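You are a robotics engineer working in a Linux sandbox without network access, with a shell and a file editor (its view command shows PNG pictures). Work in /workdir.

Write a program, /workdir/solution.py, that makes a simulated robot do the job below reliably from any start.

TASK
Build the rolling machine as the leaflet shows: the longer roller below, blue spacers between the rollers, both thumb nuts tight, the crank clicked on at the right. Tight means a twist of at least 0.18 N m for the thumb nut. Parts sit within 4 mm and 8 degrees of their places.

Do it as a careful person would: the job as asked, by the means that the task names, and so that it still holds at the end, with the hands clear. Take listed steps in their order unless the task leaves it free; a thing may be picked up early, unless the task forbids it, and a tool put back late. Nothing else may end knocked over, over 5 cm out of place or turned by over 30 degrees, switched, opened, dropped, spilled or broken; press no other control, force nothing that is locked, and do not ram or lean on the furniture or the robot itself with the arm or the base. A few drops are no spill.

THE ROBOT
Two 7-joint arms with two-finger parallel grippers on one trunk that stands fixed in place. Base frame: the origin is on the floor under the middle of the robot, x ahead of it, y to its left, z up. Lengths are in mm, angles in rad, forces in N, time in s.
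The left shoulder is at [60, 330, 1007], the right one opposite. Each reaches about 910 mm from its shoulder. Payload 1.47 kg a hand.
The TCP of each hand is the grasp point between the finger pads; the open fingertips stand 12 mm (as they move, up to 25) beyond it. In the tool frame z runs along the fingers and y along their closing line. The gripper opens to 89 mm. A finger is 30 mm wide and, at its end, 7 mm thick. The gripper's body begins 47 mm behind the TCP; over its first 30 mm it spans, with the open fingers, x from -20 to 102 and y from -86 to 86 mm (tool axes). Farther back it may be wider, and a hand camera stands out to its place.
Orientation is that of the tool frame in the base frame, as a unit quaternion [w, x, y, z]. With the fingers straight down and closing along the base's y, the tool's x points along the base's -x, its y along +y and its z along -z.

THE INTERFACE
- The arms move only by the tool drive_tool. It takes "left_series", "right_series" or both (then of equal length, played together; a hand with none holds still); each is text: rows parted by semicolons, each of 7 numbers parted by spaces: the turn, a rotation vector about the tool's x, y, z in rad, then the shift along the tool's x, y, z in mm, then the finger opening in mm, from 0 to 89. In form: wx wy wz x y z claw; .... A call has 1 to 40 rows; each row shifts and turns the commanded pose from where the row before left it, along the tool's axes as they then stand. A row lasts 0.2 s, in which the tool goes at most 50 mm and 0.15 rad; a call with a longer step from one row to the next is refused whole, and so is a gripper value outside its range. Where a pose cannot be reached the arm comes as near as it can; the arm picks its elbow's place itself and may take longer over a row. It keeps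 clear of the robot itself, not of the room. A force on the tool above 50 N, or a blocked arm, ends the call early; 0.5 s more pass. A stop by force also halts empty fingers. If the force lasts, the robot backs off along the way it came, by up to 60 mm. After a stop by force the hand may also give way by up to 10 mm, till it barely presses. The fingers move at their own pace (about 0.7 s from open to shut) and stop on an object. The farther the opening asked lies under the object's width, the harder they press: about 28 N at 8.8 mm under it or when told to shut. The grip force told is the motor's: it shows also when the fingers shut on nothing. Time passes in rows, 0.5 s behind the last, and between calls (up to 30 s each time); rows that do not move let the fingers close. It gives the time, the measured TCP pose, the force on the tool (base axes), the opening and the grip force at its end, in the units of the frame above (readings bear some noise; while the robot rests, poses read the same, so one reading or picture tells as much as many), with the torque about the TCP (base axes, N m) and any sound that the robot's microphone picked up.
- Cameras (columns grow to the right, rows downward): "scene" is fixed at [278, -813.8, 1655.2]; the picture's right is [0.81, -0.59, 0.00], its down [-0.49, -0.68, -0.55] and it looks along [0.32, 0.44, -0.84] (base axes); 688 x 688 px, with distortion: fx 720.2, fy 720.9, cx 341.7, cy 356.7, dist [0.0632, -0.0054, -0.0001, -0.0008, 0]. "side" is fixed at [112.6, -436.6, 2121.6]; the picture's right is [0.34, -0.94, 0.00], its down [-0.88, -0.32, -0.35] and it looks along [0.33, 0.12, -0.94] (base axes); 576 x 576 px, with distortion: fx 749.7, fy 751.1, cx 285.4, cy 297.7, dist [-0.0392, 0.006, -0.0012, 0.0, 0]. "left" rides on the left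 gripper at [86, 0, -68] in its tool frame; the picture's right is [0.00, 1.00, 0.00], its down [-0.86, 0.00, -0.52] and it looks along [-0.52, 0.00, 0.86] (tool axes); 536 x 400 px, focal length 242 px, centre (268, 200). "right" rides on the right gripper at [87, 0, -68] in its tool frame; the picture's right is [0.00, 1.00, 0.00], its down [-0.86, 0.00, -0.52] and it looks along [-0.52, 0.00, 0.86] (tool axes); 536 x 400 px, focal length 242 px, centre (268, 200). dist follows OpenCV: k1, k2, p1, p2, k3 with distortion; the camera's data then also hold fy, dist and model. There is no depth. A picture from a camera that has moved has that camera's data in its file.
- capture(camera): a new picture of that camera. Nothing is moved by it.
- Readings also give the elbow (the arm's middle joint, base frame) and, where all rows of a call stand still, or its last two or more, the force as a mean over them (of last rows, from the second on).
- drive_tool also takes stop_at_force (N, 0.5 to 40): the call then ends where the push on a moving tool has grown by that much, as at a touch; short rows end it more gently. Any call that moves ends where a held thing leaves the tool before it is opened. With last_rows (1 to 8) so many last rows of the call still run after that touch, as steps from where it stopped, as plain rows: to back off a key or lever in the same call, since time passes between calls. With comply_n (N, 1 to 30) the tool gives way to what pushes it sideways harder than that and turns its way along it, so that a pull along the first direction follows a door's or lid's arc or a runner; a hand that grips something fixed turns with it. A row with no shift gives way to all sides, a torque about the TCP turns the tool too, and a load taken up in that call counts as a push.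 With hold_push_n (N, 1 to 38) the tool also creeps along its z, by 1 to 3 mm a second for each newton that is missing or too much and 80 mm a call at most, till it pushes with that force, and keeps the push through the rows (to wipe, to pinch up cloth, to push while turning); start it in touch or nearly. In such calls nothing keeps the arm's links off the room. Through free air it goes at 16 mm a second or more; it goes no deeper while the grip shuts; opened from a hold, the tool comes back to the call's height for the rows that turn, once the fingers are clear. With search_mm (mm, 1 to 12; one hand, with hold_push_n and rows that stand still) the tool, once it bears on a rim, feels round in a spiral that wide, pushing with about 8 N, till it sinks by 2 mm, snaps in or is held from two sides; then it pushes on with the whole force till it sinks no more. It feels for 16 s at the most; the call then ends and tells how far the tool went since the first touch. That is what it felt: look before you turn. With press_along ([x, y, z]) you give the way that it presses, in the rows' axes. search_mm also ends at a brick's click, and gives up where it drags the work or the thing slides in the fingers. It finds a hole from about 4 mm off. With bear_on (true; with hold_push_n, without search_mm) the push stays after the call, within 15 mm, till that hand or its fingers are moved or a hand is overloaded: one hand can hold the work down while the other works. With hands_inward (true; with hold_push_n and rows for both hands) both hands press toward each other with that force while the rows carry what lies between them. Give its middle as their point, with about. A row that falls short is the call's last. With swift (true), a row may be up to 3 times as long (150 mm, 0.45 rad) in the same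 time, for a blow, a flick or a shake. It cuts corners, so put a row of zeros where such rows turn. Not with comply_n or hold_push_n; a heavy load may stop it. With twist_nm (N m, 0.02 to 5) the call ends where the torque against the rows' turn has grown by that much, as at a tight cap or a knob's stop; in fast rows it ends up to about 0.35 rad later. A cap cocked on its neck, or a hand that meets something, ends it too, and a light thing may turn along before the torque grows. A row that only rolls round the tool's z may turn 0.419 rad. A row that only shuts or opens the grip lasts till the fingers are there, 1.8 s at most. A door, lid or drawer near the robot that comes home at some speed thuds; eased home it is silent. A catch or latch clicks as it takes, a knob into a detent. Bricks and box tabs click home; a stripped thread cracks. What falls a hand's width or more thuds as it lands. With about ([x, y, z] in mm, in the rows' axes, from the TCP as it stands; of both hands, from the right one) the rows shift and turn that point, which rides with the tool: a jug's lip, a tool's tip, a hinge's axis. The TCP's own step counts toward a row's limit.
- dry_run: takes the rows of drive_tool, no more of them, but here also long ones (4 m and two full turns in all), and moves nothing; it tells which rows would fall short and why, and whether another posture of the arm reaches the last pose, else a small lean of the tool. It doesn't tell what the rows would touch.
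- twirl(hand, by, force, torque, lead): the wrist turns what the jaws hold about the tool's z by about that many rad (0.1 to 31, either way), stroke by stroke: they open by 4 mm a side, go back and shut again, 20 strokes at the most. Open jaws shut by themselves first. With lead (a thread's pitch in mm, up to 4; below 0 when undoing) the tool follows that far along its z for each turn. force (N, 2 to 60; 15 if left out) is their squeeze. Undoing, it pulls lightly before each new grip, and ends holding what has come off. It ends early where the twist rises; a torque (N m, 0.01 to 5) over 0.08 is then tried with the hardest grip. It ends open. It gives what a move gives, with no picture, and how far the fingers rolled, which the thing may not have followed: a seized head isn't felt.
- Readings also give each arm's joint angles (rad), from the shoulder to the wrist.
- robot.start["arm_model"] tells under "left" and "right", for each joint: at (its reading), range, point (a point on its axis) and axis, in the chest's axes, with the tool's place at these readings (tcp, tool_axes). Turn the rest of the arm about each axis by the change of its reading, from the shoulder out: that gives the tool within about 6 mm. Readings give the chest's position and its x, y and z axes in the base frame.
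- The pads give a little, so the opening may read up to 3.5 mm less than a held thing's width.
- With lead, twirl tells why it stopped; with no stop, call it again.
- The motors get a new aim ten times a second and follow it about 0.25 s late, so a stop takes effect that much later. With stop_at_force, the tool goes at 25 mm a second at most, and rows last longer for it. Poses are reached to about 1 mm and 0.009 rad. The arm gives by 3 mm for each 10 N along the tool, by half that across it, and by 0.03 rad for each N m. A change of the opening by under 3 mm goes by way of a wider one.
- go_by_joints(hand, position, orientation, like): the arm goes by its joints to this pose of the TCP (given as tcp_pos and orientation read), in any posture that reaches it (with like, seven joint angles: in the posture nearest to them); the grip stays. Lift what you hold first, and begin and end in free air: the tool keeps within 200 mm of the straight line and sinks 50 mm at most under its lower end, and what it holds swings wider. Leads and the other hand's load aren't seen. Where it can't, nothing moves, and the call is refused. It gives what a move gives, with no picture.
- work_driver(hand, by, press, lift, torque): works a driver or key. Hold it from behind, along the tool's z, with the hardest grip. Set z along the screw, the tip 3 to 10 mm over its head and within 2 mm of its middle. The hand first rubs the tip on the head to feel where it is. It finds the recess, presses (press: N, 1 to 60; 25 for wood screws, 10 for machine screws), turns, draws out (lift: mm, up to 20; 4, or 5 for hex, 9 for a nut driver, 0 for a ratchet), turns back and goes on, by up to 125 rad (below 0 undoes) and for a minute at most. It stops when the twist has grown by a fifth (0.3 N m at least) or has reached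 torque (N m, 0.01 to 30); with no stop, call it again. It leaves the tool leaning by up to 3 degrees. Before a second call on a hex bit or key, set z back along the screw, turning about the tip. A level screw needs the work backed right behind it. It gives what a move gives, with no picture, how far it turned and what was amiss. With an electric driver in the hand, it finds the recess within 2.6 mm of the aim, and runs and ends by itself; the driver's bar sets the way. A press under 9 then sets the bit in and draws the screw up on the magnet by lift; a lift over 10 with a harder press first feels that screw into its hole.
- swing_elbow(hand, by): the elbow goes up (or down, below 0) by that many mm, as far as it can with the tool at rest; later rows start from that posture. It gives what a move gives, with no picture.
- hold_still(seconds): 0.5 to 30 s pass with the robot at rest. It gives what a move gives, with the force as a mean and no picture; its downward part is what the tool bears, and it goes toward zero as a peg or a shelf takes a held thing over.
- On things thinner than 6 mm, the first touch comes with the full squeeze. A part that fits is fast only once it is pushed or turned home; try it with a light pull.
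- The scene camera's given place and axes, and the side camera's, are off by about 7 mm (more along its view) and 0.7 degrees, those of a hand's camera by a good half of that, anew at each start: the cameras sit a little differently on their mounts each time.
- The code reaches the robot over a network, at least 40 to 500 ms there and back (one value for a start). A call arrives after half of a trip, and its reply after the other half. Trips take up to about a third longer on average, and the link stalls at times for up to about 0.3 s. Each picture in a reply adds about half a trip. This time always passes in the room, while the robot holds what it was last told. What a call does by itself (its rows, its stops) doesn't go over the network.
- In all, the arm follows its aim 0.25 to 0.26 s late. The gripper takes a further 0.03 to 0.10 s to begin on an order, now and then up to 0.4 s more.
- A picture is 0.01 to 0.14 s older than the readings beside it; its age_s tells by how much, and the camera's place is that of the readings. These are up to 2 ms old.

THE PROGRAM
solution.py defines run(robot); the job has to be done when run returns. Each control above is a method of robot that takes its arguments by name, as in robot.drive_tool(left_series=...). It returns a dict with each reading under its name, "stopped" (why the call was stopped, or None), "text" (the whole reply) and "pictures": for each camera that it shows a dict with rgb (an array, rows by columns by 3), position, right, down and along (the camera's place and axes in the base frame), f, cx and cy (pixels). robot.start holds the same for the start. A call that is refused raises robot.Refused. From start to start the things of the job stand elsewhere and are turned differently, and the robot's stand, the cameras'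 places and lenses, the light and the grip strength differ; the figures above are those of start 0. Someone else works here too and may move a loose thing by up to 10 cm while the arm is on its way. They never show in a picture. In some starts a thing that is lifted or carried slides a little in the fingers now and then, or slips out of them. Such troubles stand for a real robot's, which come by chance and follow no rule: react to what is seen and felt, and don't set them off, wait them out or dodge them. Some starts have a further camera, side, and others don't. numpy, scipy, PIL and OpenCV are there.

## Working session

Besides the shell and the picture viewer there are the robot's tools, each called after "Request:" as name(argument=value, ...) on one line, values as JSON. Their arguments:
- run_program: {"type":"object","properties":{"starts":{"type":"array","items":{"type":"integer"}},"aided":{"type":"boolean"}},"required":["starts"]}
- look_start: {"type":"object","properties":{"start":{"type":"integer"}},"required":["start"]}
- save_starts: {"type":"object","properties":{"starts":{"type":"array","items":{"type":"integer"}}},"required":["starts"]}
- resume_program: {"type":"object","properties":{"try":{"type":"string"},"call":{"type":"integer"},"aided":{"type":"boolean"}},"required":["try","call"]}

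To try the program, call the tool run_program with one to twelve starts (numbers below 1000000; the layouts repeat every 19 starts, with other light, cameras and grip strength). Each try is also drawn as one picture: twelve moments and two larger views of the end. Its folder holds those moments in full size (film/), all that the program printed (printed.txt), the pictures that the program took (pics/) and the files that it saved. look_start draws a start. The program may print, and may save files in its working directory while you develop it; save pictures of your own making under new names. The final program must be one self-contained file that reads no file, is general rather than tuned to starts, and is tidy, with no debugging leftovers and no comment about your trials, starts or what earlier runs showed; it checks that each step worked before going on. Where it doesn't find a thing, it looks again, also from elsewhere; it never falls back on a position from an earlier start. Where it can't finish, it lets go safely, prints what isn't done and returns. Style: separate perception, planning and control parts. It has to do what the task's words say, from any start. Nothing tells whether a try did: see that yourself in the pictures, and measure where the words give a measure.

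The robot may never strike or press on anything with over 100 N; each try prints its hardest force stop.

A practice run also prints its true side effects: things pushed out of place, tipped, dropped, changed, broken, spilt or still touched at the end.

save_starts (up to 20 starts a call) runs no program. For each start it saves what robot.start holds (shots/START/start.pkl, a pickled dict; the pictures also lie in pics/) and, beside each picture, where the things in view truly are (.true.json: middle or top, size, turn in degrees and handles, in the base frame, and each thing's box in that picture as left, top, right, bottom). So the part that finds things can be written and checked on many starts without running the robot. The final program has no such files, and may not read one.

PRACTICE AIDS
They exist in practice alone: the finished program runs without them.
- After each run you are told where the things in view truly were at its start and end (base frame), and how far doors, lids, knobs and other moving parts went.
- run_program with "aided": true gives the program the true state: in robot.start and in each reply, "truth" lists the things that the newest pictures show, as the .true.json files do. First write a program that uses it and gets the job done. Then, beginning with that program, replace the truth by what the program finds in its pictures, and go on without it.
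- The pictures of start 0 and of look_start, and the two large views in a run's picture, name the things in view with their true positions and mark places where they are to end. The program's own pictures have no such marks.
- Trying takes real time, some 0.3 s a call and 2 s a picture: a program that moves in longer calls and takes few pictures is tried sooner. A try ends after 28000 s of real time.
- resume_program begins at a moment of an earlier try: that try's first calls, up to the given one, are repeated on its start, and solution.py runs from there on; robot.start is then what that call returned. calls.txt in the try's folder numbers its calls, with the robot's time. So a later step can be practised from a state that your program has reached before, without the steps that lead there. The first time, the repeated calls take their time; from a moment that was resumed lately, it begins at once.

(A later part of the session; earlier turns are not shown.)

View /workdir/pics/a.png

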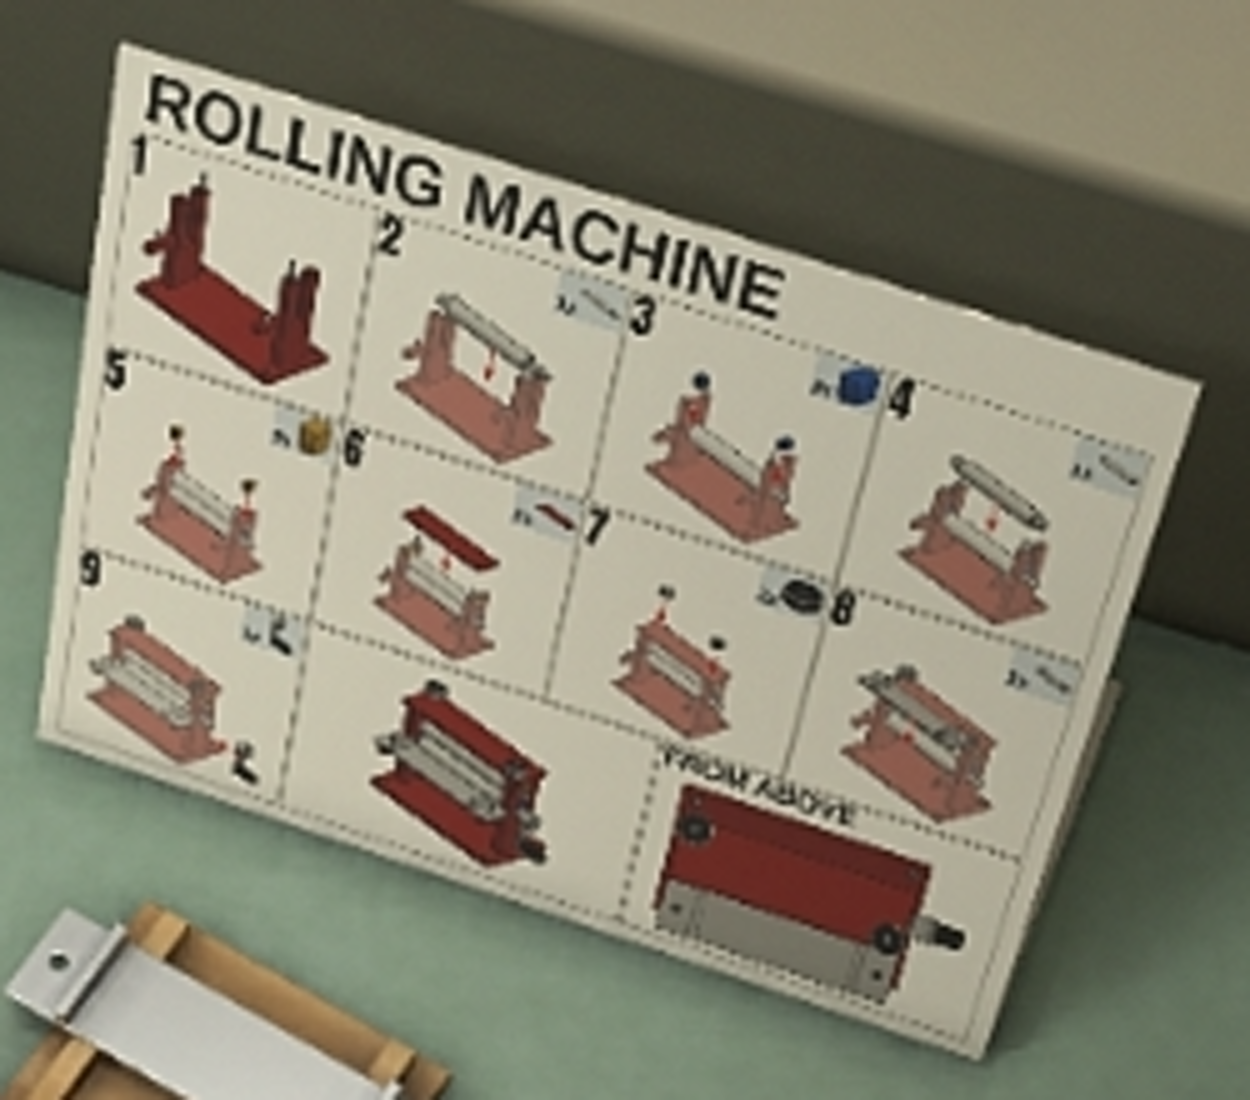

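View /workdir/pics/m0.png

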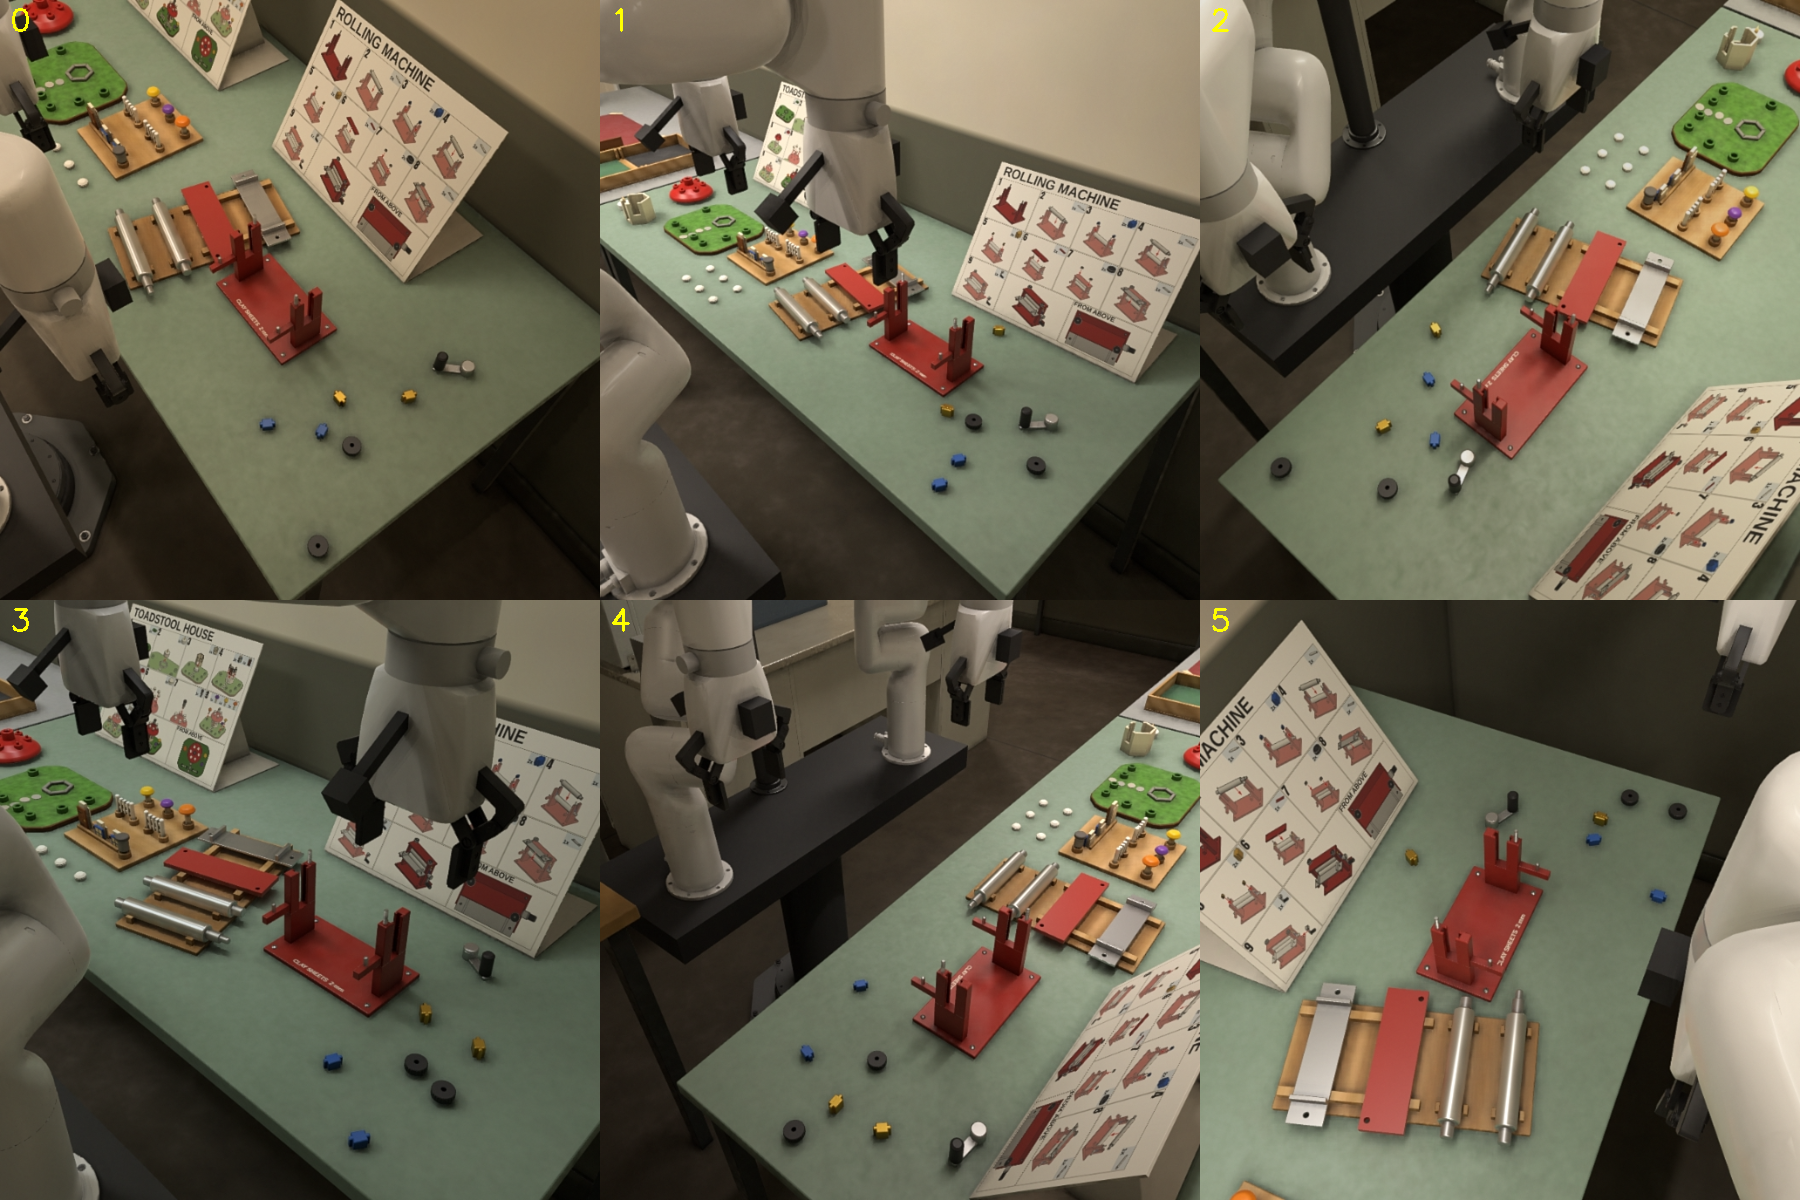

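View /workdir/pics/m1.png

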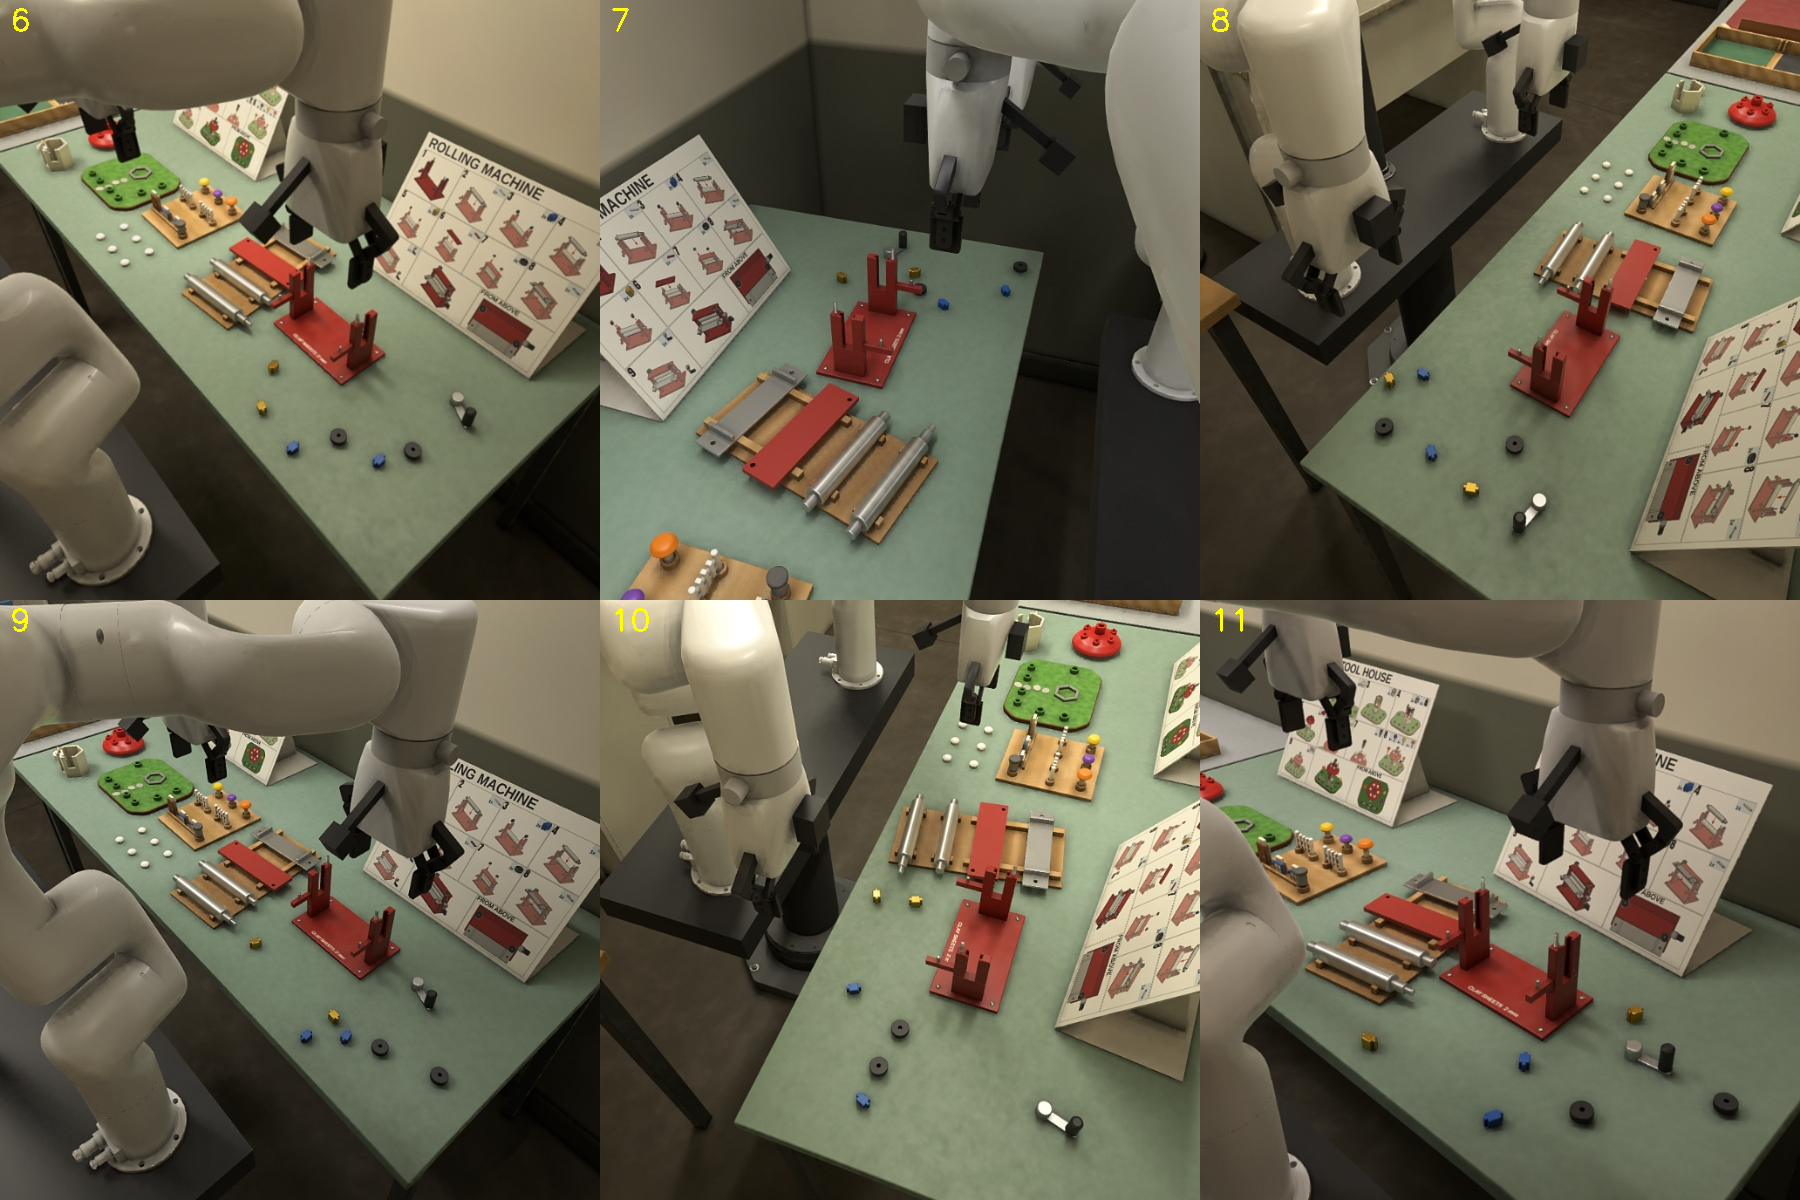

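View /workdir/pics/m2.png

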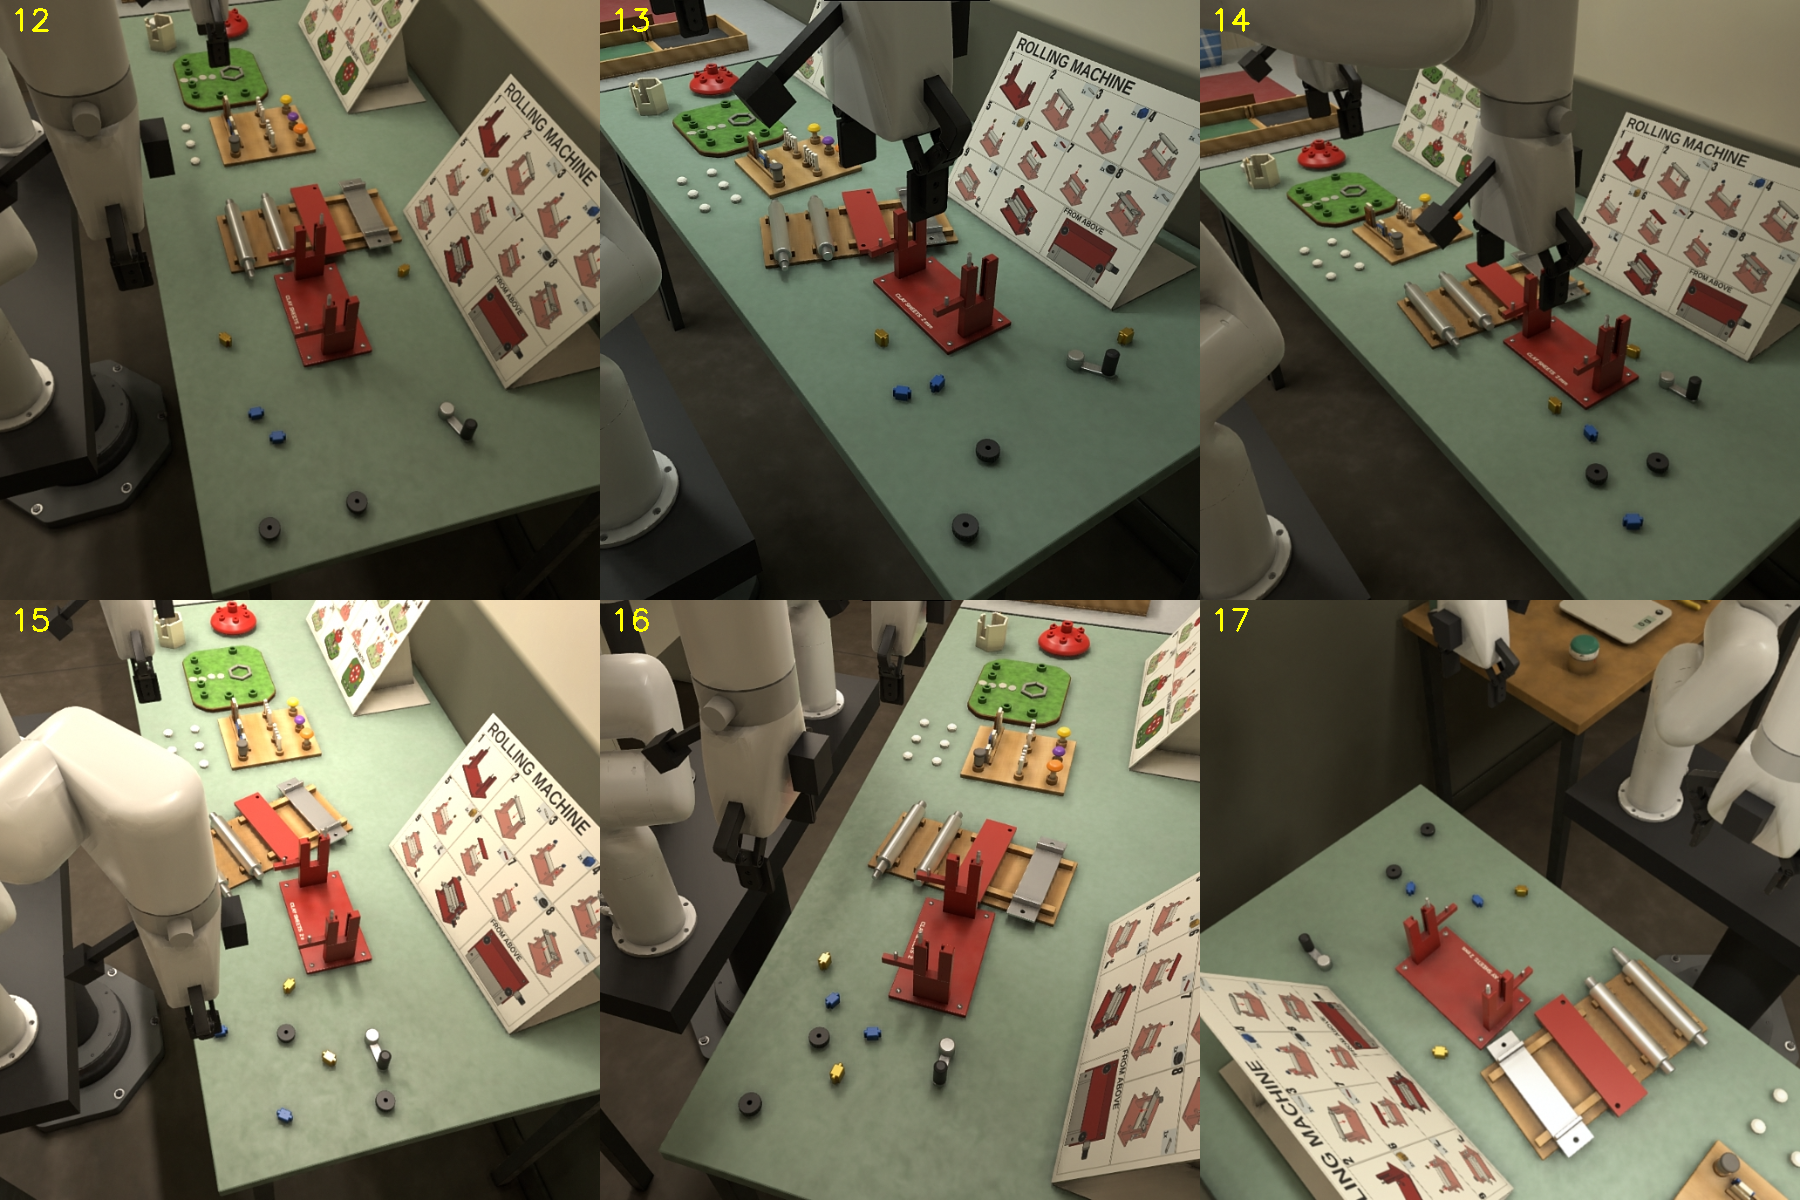

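```bash
cd /workdir; mkdir -p dev; cat > dev/lib0.py <<'E'
import numpy as np, pickle, cv2, time
from scipy.spatial.transform import Rotation as Rot
def q2R(q): return Rot.from_quat([q[1],q[2],q[3],q[0]]).as_matrix()
def R2q(R):
    q=Rot.from_matrix(R).as_quat(); return [float(q[3]),float(q[0]),float(q[1]),float(q[2])]
DOWN=np.diag([-1.,1,-1])
def rz(d): return Rot.from_euler('z',d,degrees=True).as_matrix()
def ry(d): return Rot.from_euler('y',d,degrees=True).as_matrix()
def rx(d): return Rot.from_euler('x',d,degrees=True).as_matrix()
class Arm:
    def __init__(s,robot,hand):
        s.r=robot; s.h=hand; s.last=robot.start; s.w=89
    @property
    def p(s): return np.array(s.last[s.h+'_tcp_pos'])
    @property
    def R(s): return q2R(s.last[s.h+'_orientation'])
    def rows(s,p,R,w,step=45,rstep=0.14):
        p0,R0=s.p,s.R
        rv=Rot.from_matrix(R0.T@R).as_rotvec()
        n=max(1,int(np.ceil(max(np.linalg.norm(p-p0)/step,np.linalg.norm(rv)/rstep))))
        out=[]
        for i in range(n):
            Ri=R0@Rot.from_rotvec(rv*i/n).as_matrix()
            out.append(list(rv/n)+list(Ri.T@(p-p0)/n)+[w])
        return out
    def drive(s,rows,**k):
        t=time.time()
        s.last=s.r.drive_tool(**{s.h+'_series':';'.join(' '.join('%.4f'%x for x in r) for r in rows)},**k)
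        print('drive',len(rows),s.last['stopped'],s.p,np.round(Rot.from_matrix(s.R@DOWN.T).as_rotvec(degrees=True),2),s.last[s.h+'_contact_force'],s.last[s.h+'_gripper_width'],list(s.last.get('pictures',{})),'%.1fs'%(time.time()-t))
        return s.last
    def go(s,p,R=None,w=None,step=45,**k):
        if w is not None: s.w=w
        print('go',np.round(p,1))
        return s.drive(s.rows(np.array(p,float),s.R if R is None else R,s.w,step),**k)
def save(name,obj): pickle.dump(obj,open(name+'.pkl','wb'))
E
cat > dev/e1.py <<'E'
def run(robot):
    A=Arm(robot,'right'); L=Arm(robot,'left'); S=[]
    print(robot.start['truth'])
    def shot():
        r=robot.capture(camera='right'); S.append(r); 
        return r
    L.go([380,200,1090])
    A.go([450,-300,1050],DOWN); print(A.last['text']); r=shot(); print(r['text'], r.keys())
    A.go([560,-300,950],DOWN); shot()
    A.go([560,-230,900],DOWN); shot()
    A.go([560,-380,900],DOWN); shot()
    A.go([600,-380,900],DOWN); shot()
    A.go([600,-230,900],DOWN); shot()
    A.go([700,-300,1000],ry(-25)@DOWN); shot()
    A.go([720,-220,980],ry(-25)@DOWN); shot()
    A.go([720,-380,980],ry(-25)@DOWN); shot()
    A.go([533,-530,950],DOWN); 
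    A.go([533,-530,790],DOWN); shot()
    A.go([588,-504,790],DOWN); shot()
    A.go([740,-568,820],DOWN); shot()
    A.go([600,-520,950],DOWN); 
    A.go([500,-80,950],DOWN); shot()
    A.go([500,-80,830],DOWN); shot()
    A.go([650,-80,830],DOWN); shot()
    A.go([650,-80,950],DOWN); 
    save('shots',S)
E
cat dev/lib0.py dev/e1.py > solution.py
```

```text
(no output)
```

Request:
run_program(starts=[0], aided=true)

```text
start 0: the program ran to its end; ended at 34 s after 34 calls; force stops 0; side effects: none; picture: runs/002_start0/film.png
truly, at the start (base frame, mm): drive roller middle [466.0, -67.0, 762.0], turned 168.0 degrees; plain roller middle [537.0, -72.0, 762.0], turned 168.0 degrees; bridge plate middle [614.0, -89.0, 764.0], turned -102.0 degrees; feed plate middle [707.0, -109.0, 768.0], turned -102.0 degrees; gap spacer middle [472.0, -472.0, 747.0], turned -122.0 degrees; pressure block middle [677.0, -565.0, 749.0], turned 69.0 degrees; gap spacer middle [533.0, -530.0, 747.0], turned -67.0 degrees; pressure block middle [588.0, -504.0, 749.0], turned 180.0 degrees; crank middle [770.0, -568.0, 761.0], turned 136.0 degrees; thumb nut middle [428.0, -659.0, 747.0], turned -89.0 degrees; thumb nut middle [554.0, -575.0, 747.0], turned -61.0 degrees; parts rack middle [597.0, -85.0, 750.0], turned -102.0 degrees; roof spot middle [410.0, 155.0, 746.0], turned -90.0 degrees; chimney middle [555.0, 148.0, 771.0], turned -90.0 degrees; roof spot middle [470.0, 155.0, 746.0], turned -90.0 degrees
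truly, at the end (base frame, mm): drive roller middle [466.0, -67.0, 762.0], turned 168.0 degrees; plain roller middle [537.0, -72.0, 762.0], turned 168.0 degrees; bridge plate middle [614.0, -89.0, 764.0], turned -102.0 degrees; feed plate middle [707.0, -109.0, 768.0], turned -102.0 degrees; gap spacer middle [472.0, -472.0, 747.0], turned -122.0 degrees; pressure block middle [677.0, -565.0, 749.0], turned 69.0 degrees; gap spacer middle [533.0, -530.0, 747.0], turned -67.0 degrees; pressure block middle [588.0, -504.0, 749.0], turned 180.0 degrees; crank middle [770.0, -568.0, 761.0], turned 136.0 degrees; thumb nut middle [428.0, -659.0, 747.0], turned -89.0 degrees; thumb nut middle [554.0, -575.0, 747.0], turned -61.0 degrees; parts rack middle [597.0, -85.0, 750.0], turned -102.0 degrees; little toadstool middle [697.0, 150.0, 773.0], turned -90.0 degrees; chimney middle [555.0, 148.0, 771.0], turned -90.0 degrees; picket fence middle [635.0, 166.0, 772.0], turned -90.0 degrees; leaflet middle [920.0, -185.0, 873.0], turned -91.0 degrees
0.0, 0.0]
left_gripper_width: 88.6
left_gripper_force: 0.1
left_joint angles: [0.609, -0.449, -0.168, 2.115, -0.073, 1.47, -2.677]
left_elbow: [-0.1, 382.8, 1292.6]
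right_tcp_pos: [450.1, -297.7, 1050.7]
right_orientation: [0.0, 0.0, 1.0, 0.0]
right_contact_force: [0.1, -0.2, -0.1]
right_torque: [0.0, -0.02, 0.0]
right_gripper_width: 88.7
right_gripper_force: 0.0
right_joint angles: [-1.127, -0.592, 0.932, 2.079, 0.468, 1.457, 2.798]
right_elbow: [40.2, -188.7, 1265.5]
right joints allow a turn about the tool's z of: [0.873, -6.283]
chest position: [-0.2, 0.1, 1007.0]
chest axes: [[1.0, 0.0001, 0.0], [-0.0001, 1.0, 0.0], [0.0, 0.0, 1.0]]
taken dict_keys(['stopped', 'text', 'taken', 'truth', 'pictures'])
go [ 560 -300  950]
drive 4 None [ 560.6 -302.6  947.3] [ 0.    0.34 -0.11] [-0.2, -0.4, -0.1] 88.7 [] 1.0s
go [ 560 -230  900]
drive 2 None [ 558.4 -230.5  900.5] [-0.23 -0.23 -0.11] [0.4, 0.1, -1.2] 88.7 [] 0.7s
go [ 560 -380  900]
drive 4 None [ 563.3 -377.9  900.6] [ 0.23 -0.11  0.23] [0.3, -0.7, -1.4] 88.7 [] 1.0s
go [ 600 -380  900]
drive 1 None [ 599.2 -379.6  899.5] [ 0.23  0.   -0.23] [0.5, -0.7, 0.4] 88.7 [] 0.7s
go [ 600 -230  900]
drive 4 None [ 598.9 -234.1  900. ] [-0.34  0.11  0.23] [0.5, 0.3, 0.5] 88.7 [] 1.0s
go [ 700 -300 1000]
drive 4 None [ 699.6 -297.3  999.5] [  0.35 -25.07   0.  ] [-0.4, -0.1, 0.7] 88.7 [] 1.0s
go [ 720 -220  980]
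drive 2 None [ 719.7 -220.7  979.9] [ -0.23 -24.96  -0.12] [0.1, -0.3, -0.4] 88.7 [] 0.7s
go [ 720 -380  980]
drive 4 None [ 721.2 -379.6  978.6] [ -0.12 -24.96   0.12] [-0.2, 0.0, -0.5] 88.7 [] 1.5s
go [ 533 -530  950]
drive 6 None [ 532.1 -531.9  950.3] [ 0.11 -0.34 -0.23] [0.1, 0.1, 0.1] 88.7 [] 1.5s
go [ 533 -530  790]
drive 4 None [ 533.6 -528.1  791.5] [0.23 0.   0.34] [0.8, -0.3, 1.6] 88.7 [] 1.2s
go [ 588 -504  790]
drive 2 None [ 587.7 -503.6  787.8] [-0.34  0.34  0.23] [0.0, -0.2, 0.4] 88.7 [] 0.7s
go [ 740 -568  820]
drive 4 None [ 726.  -562.6  819.1] [ 0.11  0.   -0.34] [-0.2, -0.2, -0.3] 88.7 [] 1.2s
go [ 600 -520  950]
drive 5 None [ 597.1 -521.   950.5] [ 0.11 -0.11  0.11] [-0.2, 0.6, 1.1] 88.7 [] 1.0s
go [500 -80 950]
drive 11 None [501.3 -80.  948.3] [-0.34 -0.23  0.11] [0.4, 1.0, 0.2] 88.7 [] 1.6s
go [500 -80 830]
drive 3 None [497.5 -79.7 829.3] [0.34 0.   0.  ] [0.3, 0.1, 0.6] 88.7 [] 0.8s
go [650 -80 830]
drive 4 None [650.8 -79.1 828. ] [-0.23  0.23 -0.11] [-0.7, -0.6, -0.6] 88.7 [] 1.2s
go [650 -80 950]
drive 3 None [650.8 -79.7 949.2] [-0.11 -0.11 -0.11] [0.4, 0.3, 0.0] 88.7 [] 1.1s
```

```bash
cd /workdir; ls runs/002_start0 runs/002_start0/pics; head -30 runs/002_start0/printed.txt | cut -c1-600; cat runs/002_start0/calls.txt | head -8 | cut -c1-300; cat > dev/mont.py <<'E'
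import sys,cv2,numpy as np
# usage: mont.py out cols scale files...
out,cols,sc=sys.argv[1],int(sys.argv[2]),float(sys.argv[3])
ims=[]
for f in sys.argv[4:]:
    im=cv2.imread(f); im=cv2.resize(im,None,fx=sc,fy=sc,interpolation=cv2.INTER_CUBIC if sc>1 else cv2.INTER_AREA)
    cv2.putText(im,f.split('/')[-1],(5,15),0,0.5,(0,255,255),1); ims.append(im)
h=max(i.shape[0] for i in ims); w=max(i.shape[1] for i in ims)
rows=(len(ims)+cols-1)//cols
M=np.zeros((rows*h,cols*w,3),np.uint8)
for k,im in enumerate(ims): M[k//cols*h:k//cols*h+im.shape[0],k%cols*w:k%cols*w+im.shape[1]]=im
cv2.imwrite(out,M)
E
f=($(ls runs/002_start0/pics/*right.png)); echo ${#f[@]}; python3 dev/mont.py pics/a.png 2 1.8 ${f[@]:3:4}; python3 dev/mont.py pics/b.png 2 1.8 ${f[@]:7:4};  python3 dev/mont.py pics/c.png 2 1.8 ${f[@]:11:5}
```

```text
runs/002_start0:
calls.txt
film
film.png
pics
printed.txt
shots.pkl
solution.py

runs/002_start0/pics:
000_left.json
000_left.png
000_right.json
000_right.png
000_scene.json
000_scene.png
000_side.json
000_side.png
003_right.json
003_right.png
006_right.json
006_right.png
008_right.json
008_right.png
010_right.json
010_right.png
012_right.json
012_right.png
015_right.json
015_right.png
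017_right.json
017_right.png
019_right.json
019_right.png
021_right.json
021_right.png
025_right.json
025_right.png
028_right.json
028_right.png
030_right.json
030_right.png
034_right.json
034_right.png
036_right.json
036_right.png
038_right.json
038_right.png
[{'name': 'drive roller', 'centre': [466.0, -67.0, 762.0], 'size': [28.0, 28.0, 205.0], 'yaw': 168.0, 'tilt': 90, 'foot_top_z': [747.0, 777.0]}, {'name': 'plain roller', 'centre': [537.0, -72.0, 762.0], 'size': [28.0, 28.0, 186.0], 'yaw': 168.0, 'tilt': 90, 'foot_top_z': [747.0, 777.0]}, {'name': 'bridge plate', 'centre': [614.0, -89.0, 764.0], 'size': [190.0, 56.0, 8.0], 'yaw': -102.0, 'tilt': 0, 'foot_top_z': [760.0, 768.0]}, {'name': 'feed plate', 'centre': [707.0, -109.0, 768.0], 'size': [190.0, 46.0, 16.0], 'yaw': -102.0, 'tilt': 0, 'foot_top_z': [760.0, 776.0]}, {'name': 'gap spacer', 'c
go [ 380  200 1090]
drive 7 None [ 381.1  198.  1089.1] [0. 0. 0.] [0.3, 0.0, 0.7] 88.6 [] 1.6s
go [ 450 -300 1050]
drive 5 None [ 450.1 -297.7 1050.7] [0. 0. 0.] [0.1, -0.2, -0.1] 88.7 [] 1.1s
time: 4.5
left_tcp_pos: [381.0, 198.1, 1089.1]
left_orientation: [0.0, 0.0, 1.0, 0.0]
left_contact_force: [0.6, 0.2, -0.9]
left_torque: [0.0, 0.0, 0.0]
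left_gripper_width: 88.6
left_gripper_force: 0.1
left_joint angles: [0.609, -0.449, -0.168, 2.115, -0.073, 1.47, -2.677]
left_elbow: [-0.1, 382.8, 1292.6]
right_tcp_pos: [450.1, -297.7, 1050.7]
right_orientation: [0.0, 0.0, 1.0, 0.0]
right_contact_force: [0.1, -0.2, -0.1]
right_torque: [0.0, -0.02, 0.0]
right_gripper_width: 88.7
right_gripper_force: 0.0
right_joint angles: [-1.127, -0.592, 0.932, 2.079, 0.468, 1.457, 2.798]
right_elbow: [40.2, -188.7, 1265.5]
right joints allow a turn about the tool's z of: [0.873, -6.283]
chest position: [-0.2, 0.1, 1007.0]
chest axes: [[1.0, 0.0001, 0.0], [-0.0001, 1.0, 0.0], [0.0, 0.0, 1.0]]
taken dict_keys(['stopped', 'text', 'taken', 'truth', 'pictures'])
go [ 560 -300  950]
drive 4 None [ 560.6 -302.6  947.3] [ 0.    0.34 -0.11] [-0.2, -0.4, -0.1] 88.7 [] 1.0s
go [ 560 -230  900]
drive 2 None [ 558.4 -230.5  900.5] [-0.23 -0.23 -0.11] [0.4, 0.1, -1.2] 88.7 [] 0.7s
1 2.8 s drive_tool
2 4.5 s drive_tool
3 4.6 s capture
4 6.1 s drive_tool
5 6.2 s capture
6 7.2 s drive_tool
7 7.3 s capture
8 8.9 s drive_tool
16
```

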